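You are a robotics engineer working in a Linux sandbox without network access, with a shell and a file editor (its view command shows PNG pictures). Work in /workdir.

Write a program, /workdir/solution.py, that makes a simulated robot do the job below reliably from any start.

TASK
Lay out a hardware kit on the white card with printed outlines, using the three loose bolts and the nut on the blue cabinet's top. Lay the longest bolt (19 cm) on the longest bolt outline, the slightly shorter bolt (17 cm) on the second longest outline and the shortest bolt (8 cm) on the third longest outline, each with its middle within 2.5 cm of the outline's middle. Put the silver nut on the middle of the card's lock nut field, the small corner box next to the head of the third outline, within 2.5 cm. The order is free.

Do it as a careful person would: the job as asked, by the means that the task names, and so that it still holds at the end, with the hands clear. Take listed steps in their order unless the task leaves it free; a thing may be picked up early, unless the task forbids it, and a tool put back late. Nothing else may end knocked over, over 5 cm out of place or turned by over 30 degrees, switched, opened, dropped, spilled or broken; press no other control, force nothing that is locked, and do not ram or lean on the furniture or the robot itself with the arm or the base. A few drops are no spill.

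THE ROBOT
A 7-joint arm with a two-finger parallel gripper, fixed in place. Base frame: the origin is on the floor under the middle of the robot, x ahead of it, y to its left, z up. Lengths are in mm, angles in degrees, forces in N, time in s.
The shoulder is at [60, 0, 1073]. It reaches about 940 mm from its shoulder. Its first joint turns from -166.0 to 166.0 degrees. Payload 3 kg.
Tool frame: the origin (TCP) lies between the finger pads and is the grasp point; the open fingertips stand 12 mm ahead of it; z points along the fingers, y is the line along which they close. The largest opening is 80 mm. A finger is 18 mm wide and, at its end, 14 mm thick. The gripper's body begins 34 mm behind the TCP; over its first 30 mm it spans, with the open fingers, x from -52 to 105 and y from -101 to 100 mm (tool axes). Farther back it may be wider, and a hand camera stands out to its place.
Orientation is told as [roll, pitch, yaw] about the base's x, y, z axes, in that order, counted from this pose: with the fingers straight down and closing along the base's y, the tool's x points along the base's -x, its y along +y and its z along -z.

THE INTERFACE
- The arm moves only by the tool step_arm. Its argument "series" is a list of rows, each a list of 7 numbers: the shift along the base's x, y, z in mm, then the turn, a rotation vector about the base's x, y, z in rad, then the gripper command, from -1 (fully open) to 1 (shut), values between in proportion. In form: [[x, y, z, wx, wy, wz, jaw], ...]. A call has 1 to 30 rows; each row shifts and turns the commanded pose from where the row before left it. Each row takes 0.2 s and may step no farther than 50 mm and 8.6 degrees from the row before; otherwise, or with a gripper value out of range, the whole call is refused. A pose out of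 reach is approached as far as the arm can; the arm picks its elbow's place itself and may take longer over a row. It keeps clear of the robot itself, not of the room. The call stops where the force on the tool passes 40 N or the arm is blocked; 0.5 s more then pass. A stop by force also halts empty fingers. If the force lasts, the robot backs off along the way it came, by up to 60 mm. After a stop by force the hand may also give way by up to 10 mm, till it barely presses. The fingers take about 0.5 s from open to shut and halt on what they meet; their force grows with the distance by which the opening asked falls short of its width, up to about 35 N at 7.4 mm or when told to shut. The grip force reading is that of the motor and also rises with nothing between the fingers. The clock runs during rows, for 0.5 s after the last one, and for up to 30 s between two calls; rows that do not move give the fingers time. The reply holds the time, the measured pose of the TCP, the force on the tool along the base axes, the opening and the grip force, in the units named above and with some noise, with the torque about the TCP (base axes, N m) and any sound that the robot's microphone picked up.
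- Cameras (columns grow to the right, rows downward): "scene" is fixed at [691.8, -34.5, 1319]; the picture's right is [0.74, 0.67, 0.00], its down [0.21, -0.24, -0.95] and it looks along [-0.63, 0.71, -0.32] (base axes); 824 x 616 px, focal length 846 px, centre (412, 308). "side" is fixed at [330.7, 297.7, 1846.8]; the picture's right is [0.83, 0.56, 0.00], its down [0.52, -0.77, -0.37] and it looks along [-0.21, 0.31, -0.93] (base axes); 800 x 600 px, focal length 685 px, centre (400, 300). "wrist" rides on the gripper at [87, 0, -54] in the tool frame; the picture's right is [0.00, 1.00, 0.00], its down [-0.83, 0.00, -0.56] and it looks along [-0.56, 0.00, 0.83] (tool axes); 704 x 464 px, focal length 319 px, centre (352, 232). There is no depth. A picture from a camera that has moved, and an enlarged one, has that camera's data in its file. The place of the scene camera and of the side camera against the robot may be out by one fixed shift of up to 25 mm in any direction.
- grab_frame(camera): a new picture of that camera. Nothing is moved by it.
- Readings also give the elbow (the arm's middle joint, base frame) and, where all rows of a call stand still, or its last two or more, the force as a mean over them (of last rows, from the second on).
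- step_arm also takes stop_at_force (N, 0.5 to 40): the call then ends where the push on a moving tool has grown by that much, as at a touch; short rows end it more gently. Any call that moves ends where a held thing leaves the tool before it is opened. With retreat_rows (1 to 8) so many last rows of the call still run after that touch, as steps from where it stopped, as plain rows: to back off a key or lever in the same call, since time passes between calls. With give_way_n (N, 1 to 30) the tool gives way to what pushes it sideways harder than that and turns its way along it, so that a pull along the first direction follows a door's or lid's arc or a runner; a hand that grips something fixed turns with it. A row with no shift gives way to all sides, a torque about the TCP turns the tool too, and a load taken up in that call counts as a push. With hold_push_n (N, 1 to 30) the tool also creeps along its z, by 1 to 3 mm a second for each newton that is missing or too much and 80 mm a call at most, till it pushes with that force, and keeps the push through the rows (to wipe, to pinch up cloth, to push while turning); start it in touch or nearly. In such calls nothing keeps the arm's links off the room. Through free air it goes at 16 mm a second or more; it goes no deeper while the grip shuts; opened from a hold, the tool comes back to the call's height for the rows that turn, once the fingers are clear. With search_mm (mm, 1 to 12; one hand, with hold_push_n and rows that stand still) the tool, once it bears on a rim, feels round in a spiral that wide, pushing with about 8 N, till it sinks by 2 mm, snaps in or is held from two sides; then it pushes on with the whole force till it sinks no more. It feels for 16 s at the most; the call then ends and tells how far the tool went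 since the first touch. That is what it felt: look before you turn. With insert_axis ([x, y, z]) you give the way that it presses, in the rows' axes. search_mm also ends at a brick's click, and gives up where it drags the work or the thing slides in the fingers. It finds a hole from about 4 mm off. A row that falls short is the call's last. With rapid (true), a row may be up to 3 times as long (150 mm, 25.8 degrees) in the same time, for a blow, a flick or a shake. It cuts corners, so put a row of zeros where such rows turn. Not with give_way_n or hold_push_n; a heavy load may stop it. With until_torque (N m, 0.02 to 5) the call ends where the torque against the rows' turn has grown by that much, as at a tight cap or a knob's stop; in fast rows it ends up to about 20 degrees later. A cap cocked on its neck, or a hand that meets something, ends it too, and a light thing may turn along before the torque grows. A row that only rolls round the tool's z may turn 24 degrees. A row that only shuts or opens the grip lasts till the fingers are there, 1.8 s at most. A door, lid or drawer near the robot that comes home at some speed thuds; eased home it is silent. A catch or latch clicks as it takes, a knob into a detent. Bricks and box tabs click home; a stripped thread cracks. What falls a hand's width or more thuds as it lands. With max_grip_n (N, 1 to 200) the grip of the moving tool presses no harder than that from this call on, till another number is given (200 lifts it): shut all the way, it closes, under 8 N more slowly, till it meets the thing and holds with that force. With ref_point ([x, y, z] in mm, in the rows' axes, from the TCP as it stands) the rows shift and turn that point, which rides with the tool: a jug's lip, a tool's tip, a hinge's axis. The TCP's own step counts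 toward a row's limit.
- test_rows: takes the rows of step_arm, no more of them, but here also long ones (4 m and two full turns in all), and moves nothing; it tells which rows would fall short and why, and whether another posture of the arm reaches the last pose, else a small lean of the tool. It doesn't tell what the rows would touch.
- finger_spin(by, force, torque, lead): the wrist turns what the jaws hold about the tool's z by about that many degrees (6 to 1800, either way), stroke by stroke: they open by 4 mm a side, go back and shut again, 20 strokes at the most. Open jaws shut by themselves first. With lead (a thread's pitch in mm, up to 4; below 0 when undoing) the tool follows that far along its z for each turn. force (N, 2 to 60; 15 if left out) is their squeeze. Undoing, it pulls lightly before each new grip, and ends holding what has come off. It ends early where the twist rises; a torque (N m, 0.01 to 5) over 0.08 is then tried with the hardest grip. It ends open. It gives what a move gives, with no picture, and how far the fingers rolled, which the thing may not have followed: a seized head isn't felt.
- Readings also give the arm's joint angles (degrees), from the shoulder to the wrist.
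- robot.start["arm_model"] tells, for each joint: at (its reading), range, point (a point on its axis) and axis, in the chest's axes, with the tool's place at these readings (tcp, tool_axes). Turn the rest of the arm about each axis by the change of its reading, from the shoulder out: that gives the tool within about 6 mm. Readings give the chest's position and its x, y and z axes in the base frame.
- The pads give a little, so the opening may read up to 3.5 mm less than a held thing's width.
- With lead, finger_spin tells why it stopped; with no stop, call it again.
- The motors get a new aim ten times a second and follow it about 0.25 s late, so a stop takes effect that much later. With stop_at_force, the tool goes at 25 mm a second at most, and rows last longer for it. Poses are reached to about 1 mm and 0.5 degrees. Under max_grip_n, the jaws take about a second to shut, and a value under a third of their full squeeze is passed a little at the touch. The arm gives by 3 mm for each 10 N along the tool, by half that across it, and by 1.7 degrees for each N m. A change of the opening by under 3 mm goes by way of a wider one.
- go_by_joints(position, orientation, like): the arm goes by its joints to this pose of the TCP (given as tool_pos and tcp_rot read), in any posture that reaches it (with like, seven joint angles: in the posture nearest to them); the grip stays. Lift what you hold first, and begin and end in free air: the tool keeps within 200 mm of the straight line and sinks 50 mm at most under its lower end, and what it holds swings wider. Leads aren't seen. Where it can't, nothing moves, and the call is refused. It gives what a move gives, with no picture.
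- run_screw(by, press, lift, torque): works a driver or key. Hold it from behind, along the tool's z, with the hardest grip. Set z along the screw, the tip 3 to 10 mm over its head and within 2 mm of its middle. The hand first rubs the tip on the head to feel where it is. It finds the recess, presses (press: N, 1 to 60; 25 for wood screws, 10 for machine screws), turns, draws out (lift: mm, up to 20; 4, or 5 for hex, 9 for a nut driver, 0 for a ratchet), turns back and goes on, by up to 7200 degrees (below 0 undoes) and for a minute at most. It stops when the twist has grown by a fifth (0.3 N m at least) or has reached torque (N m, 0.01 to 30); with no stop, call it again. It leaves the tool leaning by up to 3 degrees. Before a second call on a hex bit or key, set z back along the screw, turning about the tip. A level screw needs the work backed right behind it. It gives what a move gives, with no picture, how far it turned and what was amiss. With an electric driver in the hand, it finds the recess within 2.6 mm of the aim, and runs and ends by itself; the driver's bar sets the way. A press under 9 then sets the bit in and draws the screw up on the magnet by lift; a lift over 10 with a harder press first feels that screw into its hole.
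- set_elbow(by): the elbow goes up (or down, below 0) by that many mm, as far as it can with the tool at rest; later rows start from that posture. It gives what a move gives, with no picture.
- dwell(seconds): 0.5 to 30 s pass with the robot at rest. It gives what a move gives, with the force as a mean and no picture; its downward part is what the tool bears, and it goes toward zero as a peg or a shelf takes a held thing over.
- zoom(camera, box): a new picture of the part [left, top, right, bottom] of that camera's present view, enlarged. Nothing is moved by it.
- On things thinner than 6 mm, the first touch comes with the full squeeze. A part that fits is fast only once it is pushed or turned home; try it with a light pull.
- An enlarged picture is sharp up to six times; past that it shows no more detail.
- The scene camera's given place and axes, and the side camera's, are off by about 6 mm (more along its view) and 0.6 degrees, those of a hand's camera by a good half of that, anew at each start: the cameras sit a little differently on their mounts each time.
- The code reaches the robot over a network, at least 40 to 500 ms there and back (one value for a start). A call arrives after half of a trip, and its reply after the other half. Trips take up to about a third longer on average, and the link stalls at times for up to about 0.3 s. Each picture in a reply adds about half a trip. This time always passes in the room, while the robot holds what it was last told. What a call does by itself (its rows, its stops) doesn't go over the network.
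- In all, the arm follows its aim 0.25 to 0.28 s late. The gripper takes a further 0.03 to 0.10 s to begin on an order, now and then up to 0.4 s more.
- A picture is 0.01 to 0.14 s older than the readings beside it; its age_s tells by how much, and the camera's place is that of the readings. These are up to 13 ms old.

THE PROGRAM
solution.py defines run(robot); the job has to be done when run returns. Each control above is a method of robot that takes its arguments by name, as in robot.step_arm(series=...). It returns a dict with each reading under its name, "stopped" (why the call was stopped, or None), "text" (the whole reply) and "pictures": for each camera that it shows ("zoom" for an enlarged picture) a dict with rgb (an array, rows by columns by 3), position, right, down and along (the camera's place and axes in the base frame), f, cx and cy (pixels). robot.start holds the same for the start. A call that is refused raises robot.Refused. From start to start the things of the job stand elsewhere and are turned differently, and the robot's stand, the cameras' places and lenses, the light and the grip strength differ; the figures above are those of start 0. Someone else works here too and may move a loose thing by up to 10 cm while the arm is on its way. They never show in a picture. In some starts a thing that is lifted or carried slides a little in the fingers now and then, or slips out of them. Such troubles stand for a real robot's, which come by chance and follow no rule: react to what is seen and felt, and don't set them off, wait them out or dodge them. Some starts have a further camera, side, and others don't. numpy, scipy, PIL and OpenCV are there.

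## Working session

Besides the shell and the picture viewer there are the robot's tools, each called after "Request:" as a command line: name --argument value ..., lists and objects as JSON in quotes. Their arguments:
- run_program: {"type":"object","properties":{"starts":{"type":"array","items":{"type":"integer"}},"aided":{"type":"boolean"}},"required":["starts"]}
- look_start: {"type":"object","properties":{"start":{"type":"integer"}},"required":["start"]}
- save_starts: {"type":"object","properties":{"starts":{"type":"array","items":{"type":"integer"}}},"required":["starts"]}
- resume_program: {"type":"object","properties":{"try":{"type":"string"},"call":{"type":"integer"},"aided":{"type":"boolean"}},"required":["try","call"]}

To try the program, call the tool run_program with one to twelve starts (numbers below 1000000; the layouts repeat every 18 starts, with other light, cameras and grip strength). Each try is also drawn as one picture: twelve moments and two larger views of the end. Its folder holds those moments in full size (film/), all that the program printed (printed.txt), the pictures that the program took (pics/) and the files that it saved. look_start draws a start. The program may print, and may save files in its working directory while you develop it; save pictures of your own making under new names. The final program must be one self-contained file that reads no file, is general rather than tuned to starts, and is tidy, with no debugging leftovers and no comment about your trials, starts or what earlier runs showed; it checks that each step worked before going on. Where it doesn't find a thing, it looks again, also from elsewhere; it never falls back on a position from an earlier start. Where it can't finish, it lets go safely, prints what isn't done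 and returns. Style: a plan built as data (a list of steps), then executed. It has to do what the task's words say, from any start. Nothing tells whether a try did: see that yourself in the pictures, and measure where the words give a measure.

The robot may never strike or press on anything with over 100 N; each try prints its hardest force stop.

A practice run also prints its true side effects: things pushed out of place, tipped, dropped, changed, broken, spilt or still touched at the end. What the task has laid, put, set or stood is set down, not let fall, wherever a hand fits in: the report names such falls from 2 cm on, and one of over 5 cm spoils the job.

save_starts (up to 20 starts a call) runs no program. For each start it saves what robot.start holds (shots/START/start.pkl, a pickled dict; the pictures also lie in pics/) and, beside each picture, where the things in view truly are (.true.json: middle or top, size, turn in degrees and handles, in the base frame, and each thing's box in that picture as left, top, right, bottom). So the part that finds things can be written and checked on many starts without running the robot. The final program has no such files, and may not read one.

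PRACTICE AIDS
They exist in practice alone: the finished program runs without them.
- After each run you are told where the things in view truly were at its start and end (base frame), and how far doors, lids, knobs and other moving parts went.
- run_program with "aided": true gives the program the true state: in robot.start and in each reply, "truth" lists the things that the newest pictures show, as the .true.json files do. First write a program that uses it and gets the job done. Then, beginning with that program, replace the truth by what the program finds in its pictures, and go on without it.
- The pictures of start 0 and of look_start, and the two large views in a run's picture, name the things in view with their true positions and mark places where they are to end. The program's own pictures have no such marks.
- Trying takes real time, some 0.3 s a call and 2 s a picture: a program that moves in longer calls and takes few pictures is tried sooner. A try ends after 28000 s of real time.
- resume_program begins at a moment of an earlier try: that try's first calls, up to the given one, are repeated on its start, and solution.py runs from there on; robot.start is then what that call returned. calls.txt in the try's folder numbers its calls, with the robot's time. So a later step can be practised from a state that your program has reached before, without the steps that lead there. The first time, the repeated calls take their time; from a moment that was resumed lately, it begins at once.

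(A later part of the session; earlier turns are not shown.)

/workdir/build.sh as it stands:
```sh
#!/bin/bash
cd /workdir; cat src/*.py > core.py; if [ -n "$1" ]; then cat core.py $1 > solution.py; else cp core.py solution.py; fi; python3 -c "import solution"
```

Request:
run_program --starts '[22,25,23,27,38,39]' --aided true

```text
start 22: the program ran to its end; ended at 361 s after 149 calls; force stops 0; side effects: none; picture: runs/017_start22/film.png
truly, at the start (base frame, mm): counted extra long bolt middle [263.0, 793.0, 968.0], turned 45.0 degrees; next card extra long bolt field top [405.0, 494.0, 963.0], turned -45.0 degrees; counted long bolt middle [411.0, 292.0, 968.0], turned 45.0 degrees; next card long bolt field top [367.0, 472.0, 963.0], turned -45.0 degrees; spare medium bolt middle [567.0, 488.0, 967.0], turned 135.0 degrees; next card medium bolt field top [311.0, 472.0, 963.0], turned -45.0 degrees; counted lock nut middle [547.0, 590.0, 966.0], turned 62.0 degrees; next card lock nut field top [265.0, 456.0, 963.0], turned -45.0 degrees
truly, at the end (base frame, mm): counted extra long bolt middle [404.0, 494.0, 970.0], turned -45.0 degrees; next card extra long bolt field top [405.0, 494.0, 963.0], turned -45.0 degrees; counted long bolt middle [366.0, 472.0, 970.0], turned -45.0 degrees; next card long bolt field top [367.0, 472.0, 963.0], turned -45.0 degrees; spare medium bolt middle [310.0, 472.0, 969.0], turned -45.0 degrees; next card medium bolt field top [311.0, 472.0, 963.0], turned -45.0 degrees; counted lock nut middle [261.0, 453.0, 969.0], turned 46.0 degrees; next card lock nut field top [265.0, 456.0, 963.0], turned -45.0 degrees; next kit card middle [362.0, 445.0, 961.0], turned -45.0 degrees; top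 parts cabinet drawer middle [259.0, 471.0, 863.0], slid to 0.0 (shut 0.0, open 375.0); second parts cabinet drawer middle [259.0, 471.0, 755.0], slid to 0.0 (shut 0.0, open 375.0)
truly, parts that move: top parts cabinet drawer slides from 0 (shut) to 375 (open) mm: 0 at the start, 0 to 0 on the way, 0 at the end; second parts cabinet drawer slides from 0 (shut) to 375 (open) mm: 0 at the start, 0 to 0 on the way, 0 at the end; third parts cabinet drawer slides from 0 (shut) to 375 (open) mm: 0 at the start, 0 to 0 on the way, 0 at the end
lay shortest bolt: the shortest bolt slipped out of the fingers
lay second longest bolt: the second longest bolt slipped out of the fingers
lay longest bolt: the longest bolt slipped out of the fingers
done: the longest bolt lies on its outline, 1 mm off
done: the second longest bolt lies on its outline, 2 mm off
done: the shortest bolt lies on its outline, 2 mm off
done: the lock nut lies on its outline, 4 mm off

start 25: the program ran to its end; ended at 380 s after 191 calls; force stops 0; side effects: none; picture: runs/017_start25/film.png
truly, at the start (base frame, mm): counted extra long bolt middle [54.0, 721.0, 968.0], turned 45.0 degrees; next card extra long bolt field top [394.0, 504.0, 963.0], turned -45.0 degrees; counted long bolt middle [620.0, 441.0, 968.0], turned 45.0 degrees; next card long bolt field top [357.0, 483.0, 963.0], turned -45.0 degrees; spare medium bolt middle [187.0, 563.0, 967.0], turned 135.0 degrees; next card medium bolt field top [300.0, 483.0, 963.0], turned -45.0 degrees; counted lock nut middle [480.0, 556.0, 966.0], turned -176.0 degrees; next card lock nut field top [254.0, 466.0, 963.0], turned -45.0 degrees; next kit card middle [351.0, 455.0, 961.0], turned -45.0 degrees;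 top parts cabinet drawer middle [259.0, 471.0, 863.0], slid to 0.0 (shut 0.0, open 375.0)
truly, at the end (base frame, mm): counted extra long bolt middle [394.0, 505.0, 970.0], turned -45.0 degrees; next card extra long bolt field top [394.0, 504.0, 963.0], turned -45.0 degrees; counted long bolt middle [355.0, 482.0, 970.0], turned -45.0 degrees; next card long bolt field top [356.0, 483.0, 963.0], turned -45.0 degrees; spare medium bolt middle [302.0, 480.0, 969.0], turned -45.0 degrees; next card medium bolt field top [300.0, 483.0, 963.0], turned -45.0 degrees; counted lock nut middle [252.0, 467.0, 969.0], turned -178.0 degrees; next card lock nut field top [254.0, 467.0, 963.0], turned -45.0 degrees; next kit card middle [351.0, 455.0, 961.0], turned -45.0 degrees; top parts cabinet drawer middle [259.0, 471.0, 863.0], slid to 0.0 (shut 0.0, open 375.0); second parts cabinet drawer middle [259.0, 471.0, 755.0], slid to 0.0 (shut 0.0, open 375.0)
truly, parts that move: top parts cabinet drawer slides from 0 (shut) to 375 (open) mm: 0 at the start, 0 to 0 on the way, 0 at the end; second parts cabinet drawer slides from 0 (shut) to 375 (open) mm: 0 at the start, 0 to 0 on the way, 0 at the end; third parts cabinet drawer slides from 0 (shut) to 375 (open) mm: 0 at the start, 0 to 0 on the way, 0 at the end; right store cupboard door turns from 0 (shut) to 105 (open) degrees: 0 at the start, 0 to 0 on the way, 0 at the end
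lay shortest bolt: the shortest bolt slipped out of the fingers
lay second longest bolt: the second longest bolt slipped out of the fingers
lay longest bolt: the longest bolt slipped out of the fingers
done: the longest bolt lies on its outline, 2 mm off
done: the second longest bolt lies on its outline, 2 mm off
done: the shortest bolt lies on its outline, 4 mm off
done: the lock nut lies on its outline, 1 mm off

start 23: the program ran to its end; ended at 362 s after 164 calls; force stops 0; side effects: none; picture: runs/017_start23/film.png
truly, at the start (base frame, mm): counted extra long bolt middle [461.0, 312.0, 968.0], turned 0.0 degrees; next card extra long bolt field top [549.0, 154.0, 963.0], turned -90.0 degrees; counted long bolt middle [651.0, -47.0, 968.0], turned 0.0 degrees; next card long bolt field top [508.0, 165.0, 963.0], turned -90.0 degrees; spare medium bolt middle [597.0, 145.0, 967.0], turned 90.0 degrees; next card medium bolt field top [468.0, 205.0, 963.0], turned -90.0 degrees; counted lock nut middle [702.0, 8.0, 966.0], turned -178.0 degrees; next card lock nut field top [423.0, 226.0, 963.0], turned -90.0 degrees; next kit card middle [484.0, 150.0, 961.0], turned -90.0 degrees; top parts cabinet drawer middle [466.0, 150.0, 863.0], slid to 0.0 (shut 0.0, open 375.0)
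truly, at the end (base frame, mm): counted extra long bolt middle [548.0, 154.0, 970.0], turned -90.0 degrees; next card extra long bolt field top [550.0, 155.0, 963.0], turned -90.0 degrees; counted long bolt middle [508.0, 168.0, 970.0], turned -90.0 degrees; next card long bolt field top [509.0, 167.0, 963.0], turned -90.0 degrees; spare medium bolt middle [468.0, 205.0, 969.0], turned -90.0 degrees; next card medium bolt field top [469.0, 206.0, 963.0], turned -90.0 degrees; counted lock nut middle [423.0, 228.0, 969.0], turned -180.0 degrees; next card lock nut field top [424.0, 227.0, 963.0], turned -90.0 degrees; next kit card middle [485.0, 151.0, 961.0], turned -90.0 degrees; top parts cabinet drawer middle [466.0, 150.0, 863.0], slid to 0.0 (shut 0.0, open 375.0); second parts cabinet drawer middle [466.0, 150.0, 755.0], slid to 0.0 (shut 0.0, open 375.0)
truly, parts that move: top parts cabinet drawer slides from 0 (shut) to 375 (open) mm: 0 at the start, 0 to 0 on the way, 0 at the end; second parts cabinet drawer slides from 0 (shut) to 375 (open) mm: 0 at the start, 0 to 0 on the way, 0 at the end; third parts cabinet drawer slides from 0 (shut) to 375 (open) mm: 0 at the start, 0 to 0 on the way, 0 at the end; fourth parts cabinet drawer slides from 0 (shut) to 375 (open) mm: 0 at the start, 0 to 0 on the way, 0 at the end
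lay shortest bolt: the shortest bolt slipped out of the fingers
lay second longest bolt: the second longest bolt slipped out of the fingers
lay longest bolt: the longest bolt slipped out of the fingers
lay longest bolt: the hand has no room at the longest bolt
shift second longest bolt: the fingers met something above the second longest bolt
done: the longest bolt lies on its outline, 4 mm off
done: the second longest bolt lies on its outline, 2 mm off
done: the shortest bolt lies on its outline, 2 mm off
done: the lock nut lies on its outline, 2 mm off

start 27: the program ran to its end; ended at 305 s after 148 calls; force stops 0; side effects: none; picture: runs/017_start27/film.png
truly, at the start (base frame, mm): counted extra long bolt middle [590.0, 269.0, 968.0], turned 0.0 degrees; next card extra long bolt field top [685.0, 84.0, 963.0], turned -90.0 degrees; counted long bolt middle [766.0, -75.0, 968.0], turned 0.0 degrees; next card long bolt field top [644.0, 95.0, 963.0], turned -90.0 degrees; spare medium bolt middle [733.0, 80.0, 967.0], turned 90.0 degrees; next card medium bolt field top [604.0, 135.0, 963.0], turned -90.0 degrees; counted lock nut middle [846.0, 65.0, 966.0], turned 124.0 degrees; next card lock nut field top [559.0, 156.0, 963.0], turned -90.0 degrees; next kit card middle [620.0, 80.0, 961.0], turned -90.0 degrees
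truly, at the end (base frame, mm): counted extra long bolt middle [686.0, 85.0, 970.0], turned -90.0 degrees; next card extra long bolt field top [685.0, 84.0, 963.0], turned -90.0 degrees; counted long bolt middle [644.0, 94.0, 970.0], turned -90.0 degrees; next card long bolt field top [644.0, 96.0, 963.0], turned -90.0 degrees; spare medium bolt middle [603.0, 133.0, 969.0], turned -90.0 degrees; next card medium bolt field top [604.0, 135.0, 963.0], turned -90.0 degrees; counted lock nut middle [556.0, 157.0, 969.0], turned 121.0 degrees; next card lock nut field top [560.0, 156.0, 963.0], turned -90.0 degrees; next kit card middle [620.0, 80.0, 961.0], turned -90.0 degrees; top parts cabinet drawer middle [566.0, 150.0, 863.0], slid to 0.0 (shut 0.0, open 375.0); second parts cabinet drawer middle [566.0, 150.0, 755.0], slid to 0.0 (shut 0.0, open 375.0)
truly, parts that move: top parts cabinet drawer slides from 0 (shut) to 375 (open) mm: 0 at the start, 0 to 0 on the way, 0 at the end; second parts cabinet drawer slides from 0 (shut) to 375 (open) mm: 0 at the start, 0 to 0 on the way, 0 at the end; third parts cabinet drawer slides from 0 (shut) to 375 (open) mm: 0 at the start, 0 to 0 on the way, 0 at the end; fourth parts cabinet drawer slides from 0 (shut) to 375 (open) mm: 0 at the start, 0 to 0 on the way, 0 at the end
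lay shortest bolt: the shortest bolt slipped out of the fingers
lay second longest bolt: the second longest bolt slipped out of the fingers
lay longest bolt: the longest bolt slipped out of the fingers
done: the longest bolt lies on its outline, 0 mm off
done: the second longest bolt lies on its outline, 1 mm off
done: the shortest bolt lies on its outline, 3 mm off
done: the lock nut lies on its outline, 4 mm off

start 38: the program ran to its end; ended at 334 s after 147 calls; force stops 0; side effects: none; picture: runs/017_start38/film.png
truly, at the start (base frame, mm): counted extra long bolt middle [350.0, 609.0, 968.0], turned 45.0 degrees; next card extra long bolt field top [380.0, 448.0, 963.0], turned -45.0 degrees; counted long bolt middle [618.0, 378.0, 968.0], turned 45.0 degrees; next card long bolt field top [342.0, 426.0, 963.0], turned -45.0 degrees; spare medium bolt middle [184.0, 681.0, 967.0], turned 135.0 degrees; next card medium bolt field top [286.0, 426.0, 963.0], turned -45.0 degrees; counted lock nut middle [498.0, 430.0, 966.0], turned 140.0 degrees; next card lock nut field top [240.0, 410.0, 963.0], turned -45.0 degrees; next kit card middle [337.0, 399.0, 961.0], turned -45.0 degrees; top parts cabinet drawer middle [259.0, 400.0, 863.0], slid to 0.0 (shut 0.0, open 375.0)
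truly, at the end (base frame, mm): counted extra long bolt middle [381.0, 450.0, 970.0], turned -45.0 degrees; next card extra long bolt field top [380.0, 449.0, 963.0], turned -45.0 degrees; counted long bolt middle [342.0, 429.0, 970.0], turned -45.0 degrees; next card long bolt field top [342.0, 428.0, 963.0], turned -45.0 degrees; spare medium bolt middle [287.0, 426.0, 969.0], turned -45.0 degrees; next card medium bolt field top [286.0, 428.0, 963.0], turned -45.0 degrees; counted lock nut middle [238.0, 410.0, 969.0], turned 152.0 degrees; next card lock nut field top [240.0, 411.0, 963.0], turned -45.0 degrees; next kit card middle [337.0, 400.0, 961.0], turned -45.0 degrees; top parts cabinet drawer middle [259.0, 400.0, 863.0], slid to 0.0 (shut 0.0, open 375.0); second parts cabinet drawer middle [259.0, 400.0, 755.0], slid to 0.0 (shut 0.0, open 375.0)
truly, parts that move: top parts cabinet drawer slides from 0 (shut) to 375 (open) mm: 0 at the start, 0 to 0 on the way, 0 at the end; second parts cabinet drawer slides from 0 (shut) to 375 (open) mm: 0 at the start, 0 to 0 on the way, 0 at the end; third parts cabinet drawer slides from 0 (shut) to 375 (open) mm: 0 at the start, 0 to 0 on the way, 0 at the end
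lay shortest bolt: the shortest bolt slipped out of the fingers
lay second longest bolt: the second longest bolt slipped out of the fingers
lay longest bolt: the longest bolt slipped out of the fingers
done: the longest bolt lies on its outline, 1 mm off
done: the second longest bolt lies on its outline, 1 mm off
done: the shortest bolt lies on its outline, 3 mm off
done: the lock nut lies on its outline, 2 mm off

start 39: the program ran to its end; ended at 306 s after 148 calls; force stops 0; side effects: none; picture: runs/017_start39/film.png
truly, at the start (base frame, mm): counted extra long bolt middle [592.0, 350.0, 968.0], turned 0.0 degrees; next card extra long bolt field top [585.0, 0.0, 963.0], turned -90.0 degrees; counted long bolt middle [568.0, -182.0, 968.0], turned 0.0 degrees; next card long bolt field top [544.0, 11.0, 963.0], turned -90.0 degrees; spare medium bolt middle [636.0, 132.0, 967.0], turned 90.0 degrees; next card medium bolt field top [504.0, 51.0, 963.0], turned -90.0 degrees; counted lock nut middle [637.0, -125.0, 966.0], turned -108.0 degrees; next card lock nut field top [459.0, 72.0, 963.0], turned -90.0 degrees; top parts cabinet drawer middle [466.0, 100.0, 863.0], slid to 0.0 (shut 0.0, open 375.0); next kit card middle [520.0, -4.0, 961.0], turned -90.0 degrees
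truly, at the end (base frame, mm): counted extra long bolt middle [584.0, 3.0, 970.0], turned -89.0 degrees; next card extra long bolt field top [586.0, 0.0, 963.0], turned -90.0 degrees; counted long bolt middle [544.0, 13.0, 970.0], turned -90.0 degrees; next card long bolt field top [544.0, 12.0, 963.0], turned -90.0 degrees; spare medium bolt middle [503.0, 51.0, 969.0], turned -90.0 degrees; next card medium bolt field top [504.0, 52.0, 963.0], turned -90.0 degrees; counted lock nut middle [457.0, 74.0, 969.0], turned -108.0 degrees; next card lock nut field top [460.0, 73.0, 963.0], turned -90.0 degrees; next kit card middle [520.0, -4.0, 961.0], turned -90.0 degrees; top parts cabinet drawer middle [466.0, 100.0, 863.0], slid to 0.0 (shut 0.0, open 375.0); second parts cabinet drawer middle [466.0, 100.0, 755.0], slid to 0.0 (shut 0.0, open 375.0)
truly, parts that move: top parts cabinet drawer slides from 0 (shut) to 375 (open) mm: 0 at the start, 0 to 0 on the way, 0 at the end; second parts cabinet drawer slides from 0 (shut) to 375 (open) mm: 0 at the start, 0 to 0 on the way, 0 at the end; third parts cabinet drawer slides from 0 (shut) to 375 (open) mm: 0 at the start, 0 to 0 on the way, 0 at the end; fourth parts cabinet drawer slides from 0 (shut) to 375 (open) mm: 0 at the start, 0 to 0 on the way, 0 at the end
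lay shortest bolt: the shortest bolt slipped out of the fingers
lay second longest bolt: the second longest bolt slipped out of the fingers
lay longest bolt: the longest bolt slipped out of the fingers
done: the longest bolt lies on its outline, 4 mm off
done: the second longest bolt lies on its outline, 1 mm off
done: the shortest bolt lies on its outline, 2 mm off
done: the lock nut lies on its outline, 3 mm off
```

```bash
cd /workdir && awk '/^STRAY longest/{c++} c>=1' runs/017_start23/dev.txt | cut -c1-190 | grep -v "^recover\|^check" | sed -n '8,44p'; tail -3 runs/016_start22/calls.txt; ./build.sh dev_tail.py
```

```text
carry_to_outline
    step 266.6 6  [548.9, 161.9, 1010.2] [0.0, -0.2, 90.6] w 0.0 F [-0.6, -0.7, -0.2] j [21, -1, -3, 130, 0, 52, -72] 
  TROUBLE in carry_to_outline the longest bolt slipped out of the fingers
  TROUBLE in lay the longest bolt slipped out of the fingers
    step 269.9 13  [443.6, 151.7, 1180.0] [0.0, 6.2, 0.3] w 79.9 F [0.4, 0.2, 0.4] j [14, -23, 5, 125, 4, 84, 18] 
  obs#19 3.8s card [0.8 0.2] | seco e0.2,0.3,-1 f0.90 s1.00 SURE | long e-3.7,6.8,-4 f0.91 s1.00 SURE | shor e0.2,-0.1,-1 f0.86 s1.00 SURE | lock e-0.6,0.7,0 f0.87 s1.00 SURE
lay longest bolt
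    step 278.0 11  [544.1, 160.1, 1020.3] [-0.3, 0.2, -68.1] w 79.9 F [0.3, 0.1, -0.2] j [5, -3, 13, 130, 1, 53, 86] 
  obs#20 3.4s card [0.6 0.9] | long e-3.5,-1.3,1 f0.96 s0.69 | shor e0.2,0.4,1 f0.93 s0.65 | seco e0.2,0.6,-0 f0.96 s0.79
  TROUBLE in lay the hand has no room at the longest bolt
    step 285.9 11  [444.8, 151.8, 1178.9] [-0.2, 6.0, 0.5] w 79.9 F [-0.4, -0.2, -0.4] j [13, -23, 6, 125, 4, 83, 18] 
  obs#21 3.1s card [ 1.1 -0. ] | long e-3.8,6.9,-4 f0.89 s1.00 SURE | shor e-0.0,-0.1,-0 f0.86 s1.00 SURE | seco e0.5,0.4,-1 f0.89 s1.00 SURE | lock e-0.8,0.7,0 f0.87 s1.00 SURE
shift second longest bolt
    step 292.6 13  [507.3, 151.1, 1020.6] [0.0, 0.3, 89.4] w 79.9 F [0.2, -0.5, -0.7] j [23, -9, -4, 137, -1, 52, -70] 
  obs#22 3.1s card [0.7 0.5] | seco e0.5,1.0,-0 f0.96 s0.83 | long e-3.8,6.5,-3 f0.92 s0.65 | shor e-0.1,0.6,1 f0.90 s0.71
    step 297.3 2  [510.9, 152.0, 1021.5] [2.9, 0.2, 89.9] w 26.6 F [-0.6, 0.0, 0.6] j [23, -7, -4, 134, 0, 56, -72] 
pick [508.2 150.3 976.8  89.5   0.    3. ] open 26.0 bite 5.3 room 185 stretch 411
    step 298.8 4  [510.0, 150.7, 996.5] [2.9, 0.2, 89.8] w 26.6 F [-0.2, 0.7, 0.5] j [23, -6, -4, 136, 0, 52, -72] 
    step 299.9 2  [509.4, 151.2, 997.0] [3.3, -0.1, 89.3] w 26.6 F [0.2, 0.0, -0.1] j [23, -6, -4, 136, 1, 53, -72] 
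    step 301.2 18 2.5 [509.2, 150.2, 992.1] [3.3, -0.1, 89.3] w 26.6 F [0.1, 0.2, -0.3] j [23, -5, -4, 136, 1, 52, -72] stopped in row 3: the force on the tool changed by as much as was aske
  TROUBLE in pick the fingers met something above the second longest bolt
  TROUBLE in shift the fingers met something above the second longest bolt
    step 302.6 4  [510.8, 150.2, 1037.2] [3.2, -0.1, 89.4] w 26.6 F [-0.3, -0.5, 0.1] j [22, -8, -4, 133, 1, 58, -72] 
    step 306.1 14  [443.1, 153.4, 1179.5] [-0.2, 6.0, 0.4] w 80.2 F [0.5, -0.2, 0.6] j [13, -23, 7, 125, 4, 84, 18] 
  obs#23 2.9s card [ 1.1 -0.3] | long e-3.2,7.4,-4 f0.89 s1.00 SURE | shor e0.2,-0.0,-1 f0.85 s1.00 SURE | seco e0.3,0.4,-1 f0.90 s1.00 SURE | lock e-0.9,0.6,0 f0.86 s1.00 SURE
lay longest bolt
    step 313.1 11  [543.7, 160.6, 1020.3] [-0.1, 0.0, -67.5] w 80.2 F [-0.1, -0.2, 0.4] j [4, -3, 14, 130, 1, 53, 85] 
  obs#24 3.6s card [ 0.3 -0.4] | seco e0.3,0.5,-0 f0.96 s0.79 | long e-3.0,-0.7,1 f0.96 s0.69 | shor e0.2,0.2,1 f0.93 s0.65
    step 319.8 4  [528.9, 182.7, 1071.3] [-0.1, -14.9, -62.1] w 80.2 F [-0.3, 0.7, -0.3] j [6, -8, 19, 128, -14, 60, 94] 
  obs#25 3.2s card [ 0.5 -0.3] | long e-3.0,0.5,0 f0.94 s0.70 | shor e0.2,0.1,0 f0.96 s0.63 | seco e0.3,0.3,-0 f0.96 s0.87
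    step 325.5 3  [542.2, 159.2, 1020.9] [-0.2, 0.1, -62.9] w 21.3 F [0.5, 0.3, 0.3] j [4, -3, 14, 130, 1, 53, 80] 
pick [542.4 158.3 975.5 -62.9   0.    0. ] open 21.0 bite 5.5 room 151 stretch 434
    step 327.0 4  [540.8, 159.0, 996.5] [-0.2, 0.1, -62.9] w 21.3 F [0.0, 0.8, 0.0] j [4, -2, 14, 132, 1, 50, 81] 
    step 328.0 2  [543.0, 158.9, 995.4] [-0.2, 0.1, -62.9] w 21.3 F [0.4, -0.5, -0.2] j [4, -1, 14, 132, 0, 50, 81] 
    step 331.8 18 2.5 [543.2, 158.6, 975.3] [-0.2, 0.1, -62.9] w 21.3 F [0.2, 0.4, 0.6] j [4, 1, 14, 133, 0, 46, 81] stopped in row 16: the force on the tool changed by as much as was ask
    step 332.9 2  [543.2, 158.6, 975.3] [-0.2, 0.1, -62.9] w 21.3 F [-0.3, -0.6, -0.7] j [4, 1, 14, 133, 0, 46, 81] 
    step 333.9 2  [543.1, 158.8, 976.5] [-0.2, 0.1, -62.9] w 21.3 F [0.2, 0.4, -0.2] j [4, 1, 14, 133, 0, 47, 81] 
151 381.6 s grab_frame
152 385.6 s step_arm
153 386.0 s grab_frame
```

Request:
resume_program --try "016_start22" --call 153 --aided true

```text
start 22: the program ran to its end; ended at 606 s after 97 calls; force stops 0; side effects: none; picture: runs/018_start22/film.png
truly, at the start (base frame, mm): counted extra long bolt middle [263.0, 793.0, 968.0], turned 45.0 degrees; next card extra long bolt field top [405.0, 494.0, 963.0], turned -45.0 degrees; counted long bolt middle [411.0, 292.0, 968.0], turned 45.0 degrees; next card long bolt field top [367.0, 472.0, 963.0], turned -45.0 degrees; spare medium bolt middle [567.0, 488.0, 967.0], turned 135.0 degrees; next card medium bolt field top [311.0, 472.0, 963.0], turned -45.0 degrees; counted lock nut middle [547.0, 590.0, 966.0], turned 62.0 degrees; next card lock nut field top [265.0, 456.0, 963.0], turned -45.0 degrees
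truly, at the end (base frame, mm): counted extra long bolt middle [403.0, 497.0, 970.0], turned -45.0 degrees; next card extra long bolt field top [405.0, 494.0, 963.0], turned -45.0 degrees; counted long bolt middle [368.0, 472.0, 970.0], turned -45.0 degrees; next card long bolt field top [367.0, 472.0, 963.0], turned -45.0 degrees; spare medium bolt middle [311.0, 472.0, 969.0], turned -45.0 degrees; next card medium bolt field top [311.0, 472.0, 963.0], turned -45.0 degrees; counted lock nut middle [264.0, 455.0, 969.0], turned 179.0 degrees; next card lock nut field top [265.0, 456.0, 963.0], turned -45.0 degrees; next kit card middle [361.0, 445.0, 961.0], turned -45.0 degrees; top parts cabinet drawer middle [259.0, 471.0, 863.0], slid to 0.0 (shut 0.0, open 375.0); second parts cabinet drawer middle [259.0, 471.0, 755.0], slid to 0.0 (shut 0.0, open 375.0)
truly, parts that move: top parts cabinet drawer slides from 0 (shut) to 375 (open) mm: 0 at the start, 0 to 0 on the way, 0 at the end; second parts cabinet drawer slides from 0 (shut) to 375 (open) mm: 0 at the start, 0 to 0 on the way, 0 at the end; third parts cabinet drawer slides from 0 (shut) to 375 (open) mm: 0 at the start, 0 to 0 on the way, 0 at the end; fourth parts cabinet drawer slides from 0 (shut) to 375 (open) mm: 0 at the start, 0 to 0 on the way, 0 at the end
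lay lock nut: the hand has no room at the lock nut
lay lock nut: the lock nut doesn't lie on its outline
done: the longest bolt lies on its outline, 3 mm off
done: the second longest bolt lies on its outline, 1 mm off
done: the shortest bolt lies on its outline, 1 mm off
done: the lock nut lies on its outline, 4 mm off
```

```bash
cd /workdir && cut -c1-200 runs/018_start22/dev.txt | awk '/^shift/{c++} c>=1' | grep -v "^recover\|^check\|^let_go" | sed -n '1,52p' | cut -c1-175
```

```text
shift second longest bolt
    step 424.1 13  [381.4, 461.9, 1020.6] [-0.2, 0.1, 130.4] w 79.8 F [0.0, -0.9, -0.9] j [49, 6, 6, 120, -1, 55, -75] 
  obs#6 2.6s card [0.2 0.7] | seco e-0.1,0.1,-0 f0.94 s0.85 | shor e0.2,-0.0,1 f0.91 s0.69 | long e-0.6,-0.2,-0 f0.87 s0.82 | lock e1.2,6.8,0 f0.90 s1.00 SURE
    step 428.8 2  [373.7, 471.4, 1021.4] [-0.2, 0.1, 131.3] w 26.0 F [0.0, -0.4, 0.2] j [50, 6, 7, 119, -1, 55, -74] 
pick [374.7 472.8 975.8 130.9   0.    0. ] open 26.0 bite 6.9 room 149 stretch 492
    step 430.7 4  [373.6, 471.6, 995.4] [-0.2, 0.1, 131.3] w 26.0 F [0.9, 1.0, -0.2] j [50, 8, 7, 120, -1, 52, -74] 
    step 432.0 2  [374.5, 472.6, 995.6] [0.2, -0.2, 130.8] w 26.0 F [-0.3, 0.3, -0.1] j [49, 8, 7, 120, -1, 52, -74] 
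    step 436.3 18 2.5 [374.7, 473.2, 975.0] [0.2, -0.2, 130.8] w 26.0 F [0.3, -0.6, -0.3] j [49, 10, 7, 121, -1, 50, -74] stopped in row 17: the force on the tool changed by a
    step 437.6 2  [374.7, 473.2, 975.0] [0.2, -0.2, 130.8] w 26.0 F [0.0, 0.4, 0.7] j [49, 10, 7, 121, -1, 50, -74] 
    step 439.0 2  [374.5, 473.2, 976.3] [0.2, -0.2, 130.8] w 26.0 F [0.0, 0.3, 1.0] j [49, 10, 7, 121, -1, 50, -74] 
    step 440.7 3  [374.4, 473.2, 976.2] [0.2, -0.2, 130.8] w 11.3 F [-0.1, -0.4, -0.4] j [49, 10, 7, 121, -1, 50, -74] 
    step 442.7 5  [374.5, 472.7, 1014.2] [0.2, -0.2, 130.8] w 11.3 F [-0.6, 0.2, -1.9] j [49, 7, 8, 119, -1, 55, -74] 
carry_aside
    step 444.0 2  [374.5, 472.8, 1014.2] [0.2, -0.2, 130.8] w 11.3 F [-0.2, -0.4, -1.3] j [49, 7, 8, 119, -1, 55, -74] 
    step 446.2 6  [461.9, 552.9, 1010.1] [0.1, 0.2, 130.9] w 11.3 F [-0.8, 0.0, -0.4] j [48, 27, 7, 90, -4, 63, -75] 
set_down [461.7 553.2 973.2 130.8   0.    0. ] room 31
    step 447.8 3  [461.9, 553.0, 997.3] [0.1, 0.2, 130.9] w 11.3 F [0.2, -0.8, -1.0] j [48, 28, 7, 91, -4, 62, -75] 
    step 449.1 2  [462.0, 553.0, 996.8] [-0.2, -0.2, 130.8] w 11.3 F [-0.1, -0.4, -1.2] j [48, 28, 7, 91, -4, 61, -75] 
    step 453.5 21 4.0 [461.8, 552.7, 973.7] [-0.1, -0.2, 130.9] w 11.3 F [0.7, 0.6, -1.3] j [48, 29, 7, 93, -4, 58, -75] stopped in row 17: the force on the tool changed by as
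    step 454.8 2  [461.8, 552.7, 974.1] [-0.1, -0.2, 130.9] w 11.3 F [0.6, -0.6, -0.4] j [48, 29, 7, 93, -4, 58, -75] 
    step 456.2 2  [461.9, 552.9, 974.9] [-0.2, -0.2, 130.9] w 11.3 F [0.0, -0.1, -1.3] j [48, 29, 7, 93, -4, 59, -75] 
    step 458.3 3  [461.9, 552.9, 974.8] [-0.1, -0.2, 130.9] w 20.5 F [-0.5, -0.2, 0.0] j [48, 29, 7, 93, -4, 59, -75] 
    step 460.0 4  [462.1, 552.8, 1019.6] [-0.1, -0.2, 130.9] w 20.5 F [-0.4, -0.4, 0.0] j [48, 26, 8, 90, -4, 64, -75] 
    step 463.7 14  [332.2, 417.8, 1180.1] [0.1, 6.1, 44.6] w 80.0 F [-0.5, -1.2, 0.3] j [50, -8, 6, 110, 2, 84, 11] 
  obs#7 3.9s card [0.2 0. ] | seco e-1.7,2.2,-3 f0.98 s1.00 SURE | shor e0.1,-0.5,-1 f0.89 s1.00 SURE | long e-0.7,-0.2,-1 f0.87 s1.00 SURE | lock e-0.9,-2.4,0 f0.89 s1.00 SUR
lay lock nut
    step 472.1 4  [310.4, 456.3, 1072.5] [0.3, -15.0, 44.5] w 80.0 F [0.4, 0.2, -1.4] j [51, -11, 11, 135, -3, 41, 20] 
  obs#8 3.0s card [0.2 0.1] | shor e-0.0,-0.6,-2 f0.87 s1.00 SURE | seco e-1.2,-79.9,4 f0.78 s0.86 | long e-0.8,-0.8,-1 f0.91 s0.82 | lock e-2.5,-3.9,0 f0.61 s1.00 SURE
    step 477.5 3  [332.9, 476.9, 1019.7] [-0.1, 0.2, 44.7] w 36.2 F [-0.8, -0.2, -0.6] j [50, 4, 10, 122, -1, 55, 16] 
pick [333.3 476.3 975.8  45.    0.    0. ] open 36.0 bite 5.5 room 221 stretch 474
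    step 479.3 4  [332.8, 476.9, 995.8] [-0.1, 0.1, 44.7] w 36.2 F [0.7, -0.7, 0.8] j [50, 5, 10, 124, -1, 51, 17] 
    step 480.6 2  [332.9, 475.8, 996.0] [-0.1, 0.1, 45.2] w 36.2 F [-0.1, 0.3, -0.5] j [50, 5, 10, 124, -1, 51, 16] 
    step 484.9 18 2.5 [333.5, 476.1, 975.2] [-0.1, 0.1, 45.1] w 36.2 F [0.6, -1.0, -0.1] j [50, 7, 10, 125, -2, 48, 16] stopped in row 16: the force on the tool changed by as 
    step 486.1 2  [333.4, 476.4, 976.1] [-0.1, 0.1, 45.2] w 36.2 F [0.1, -0.8, 0.0] j [50, 7, 10, 125, -2, 48, 16] 
    step 487.9 3  [333.4, 476.4, 975.9] [-0.1, 0.1, 45.2] w 18.5 F [-0.5, -0.9, 0.0] j [50, 7, 10, 125, -2, 48, 16] 
    step 489.8 5  [333.1, 476.3, 1013.7] [-0.1, 0.1, 45.1] w 18.5 F [0.5, -0.1, 0.5] j [50, 4, 11, 123, -1, 54, 16] 
carry_to_outline
    step 491.7 4  [263.3, 455.5, 1010.5] [0.2, -0.1, 44.7] w 18.5 F [-0.3, -0.8, -0.4] j [52, -4, 14, 133, 2, 51, 20] 
  obs#9 1.4s card [ 1.  -0.3] | shor e-0.2,-11.3,15 f0.84 s0.27
    step 495.1 2  [264.2, 456.7, 1010.7] [0.1, 0.0, 44.9] w 18.5 F [0.1, 0.6, 0.2] j [52, -4, 14, 133, 1, 51, 20] 
set_down [265.  456.2 975.9  45.    0.    0. ] room 283
    step 496.7 3  [264.5, 456.8, 999.3] [0.1, -0.1, 44.9] w 18.5 F [0.4, 0.5, 0.1] j [52, -3, 14, 133, 1, 49, 20] 
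    step 498.1 2  [264.9, 456.0, 1000.2] [0.1, -0.1, 44.9] w 18.5 F [-0.1, -0.4, -0.6] j [52, -3, 14, 133, 1, 50, 20] 
    step 502.6 21 4.0 [265.5, 456.3, 975.1] [0.1, 0.0, 44.9] w 18.5 F [-0.9, -0.5, -0.2] j [52, -1, 14, 135, 0, 46, 21] stopped in row 18: the force on the tool changed by as 
    step 503.9 2  [265.6, 456.2, 976.1] [0.1, -0.1, 44.9] w 18.5 F [0.9, 0.8, 0.7] j [52, -1, 14, 135, 0, 46, 21] 
    step 505.6 3  [265.6, 456.1, 976.1] [0.1, -0.1, 44.9] w 30.5 F [0.0, -0.6, -0.9] j [52, -1, 14, 135, 0, 46, 21] 
    step 507.4 4  [265.1, 456.2, 1020.6] [0.1, -0.1, 44.9] w 30.5 F [-0.2, -0.7, 0.8] j [51, -5, 14, 132, 2, 53, 20] 
    step 509.6 6  [332.5, 415.5, 1178.9] [-0.1, 5.9, 45.1] w 80.3 F [-0.1, 0.8, 0.5] j [46, -8, 10, 111, 2, 83, 10] 
  obs#10 3.3s card [-0.4 -0.2] | seco e-1.6,2.3,-3 f0.98 s1.00 SURE | shor e-0.6,-0.1,-1 f0.87 s1.00 SURE | long e0.1,0.3,-1 f0.87 s1.00 SURE | lock e-2.7,0.6,0 f0.51 s1.00 SU
  TROUBLE in lay the lock nut doesn't lie on its outline
    step 514.8 2  [332.4, 415.7, 1178.6] [-0.1, 6.0, 45.1] w 80.3 F [-0.4, -0.7, -0.8] j [46, -8, 10, 111, 2, 83, 10] 
  obs#11 3.2s card [-0.4 -0.2] | seco e-1.3,2.4,-3 f0.97 s1.00 SURE | shor e-0.4,-0.1,-1 f0.86 s1.00 SURE | long e0.0,0.4,-1 f0.86 s1.00 SURE | lock e-2.6,0.8,0 f0.48 s1.00 SU
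```

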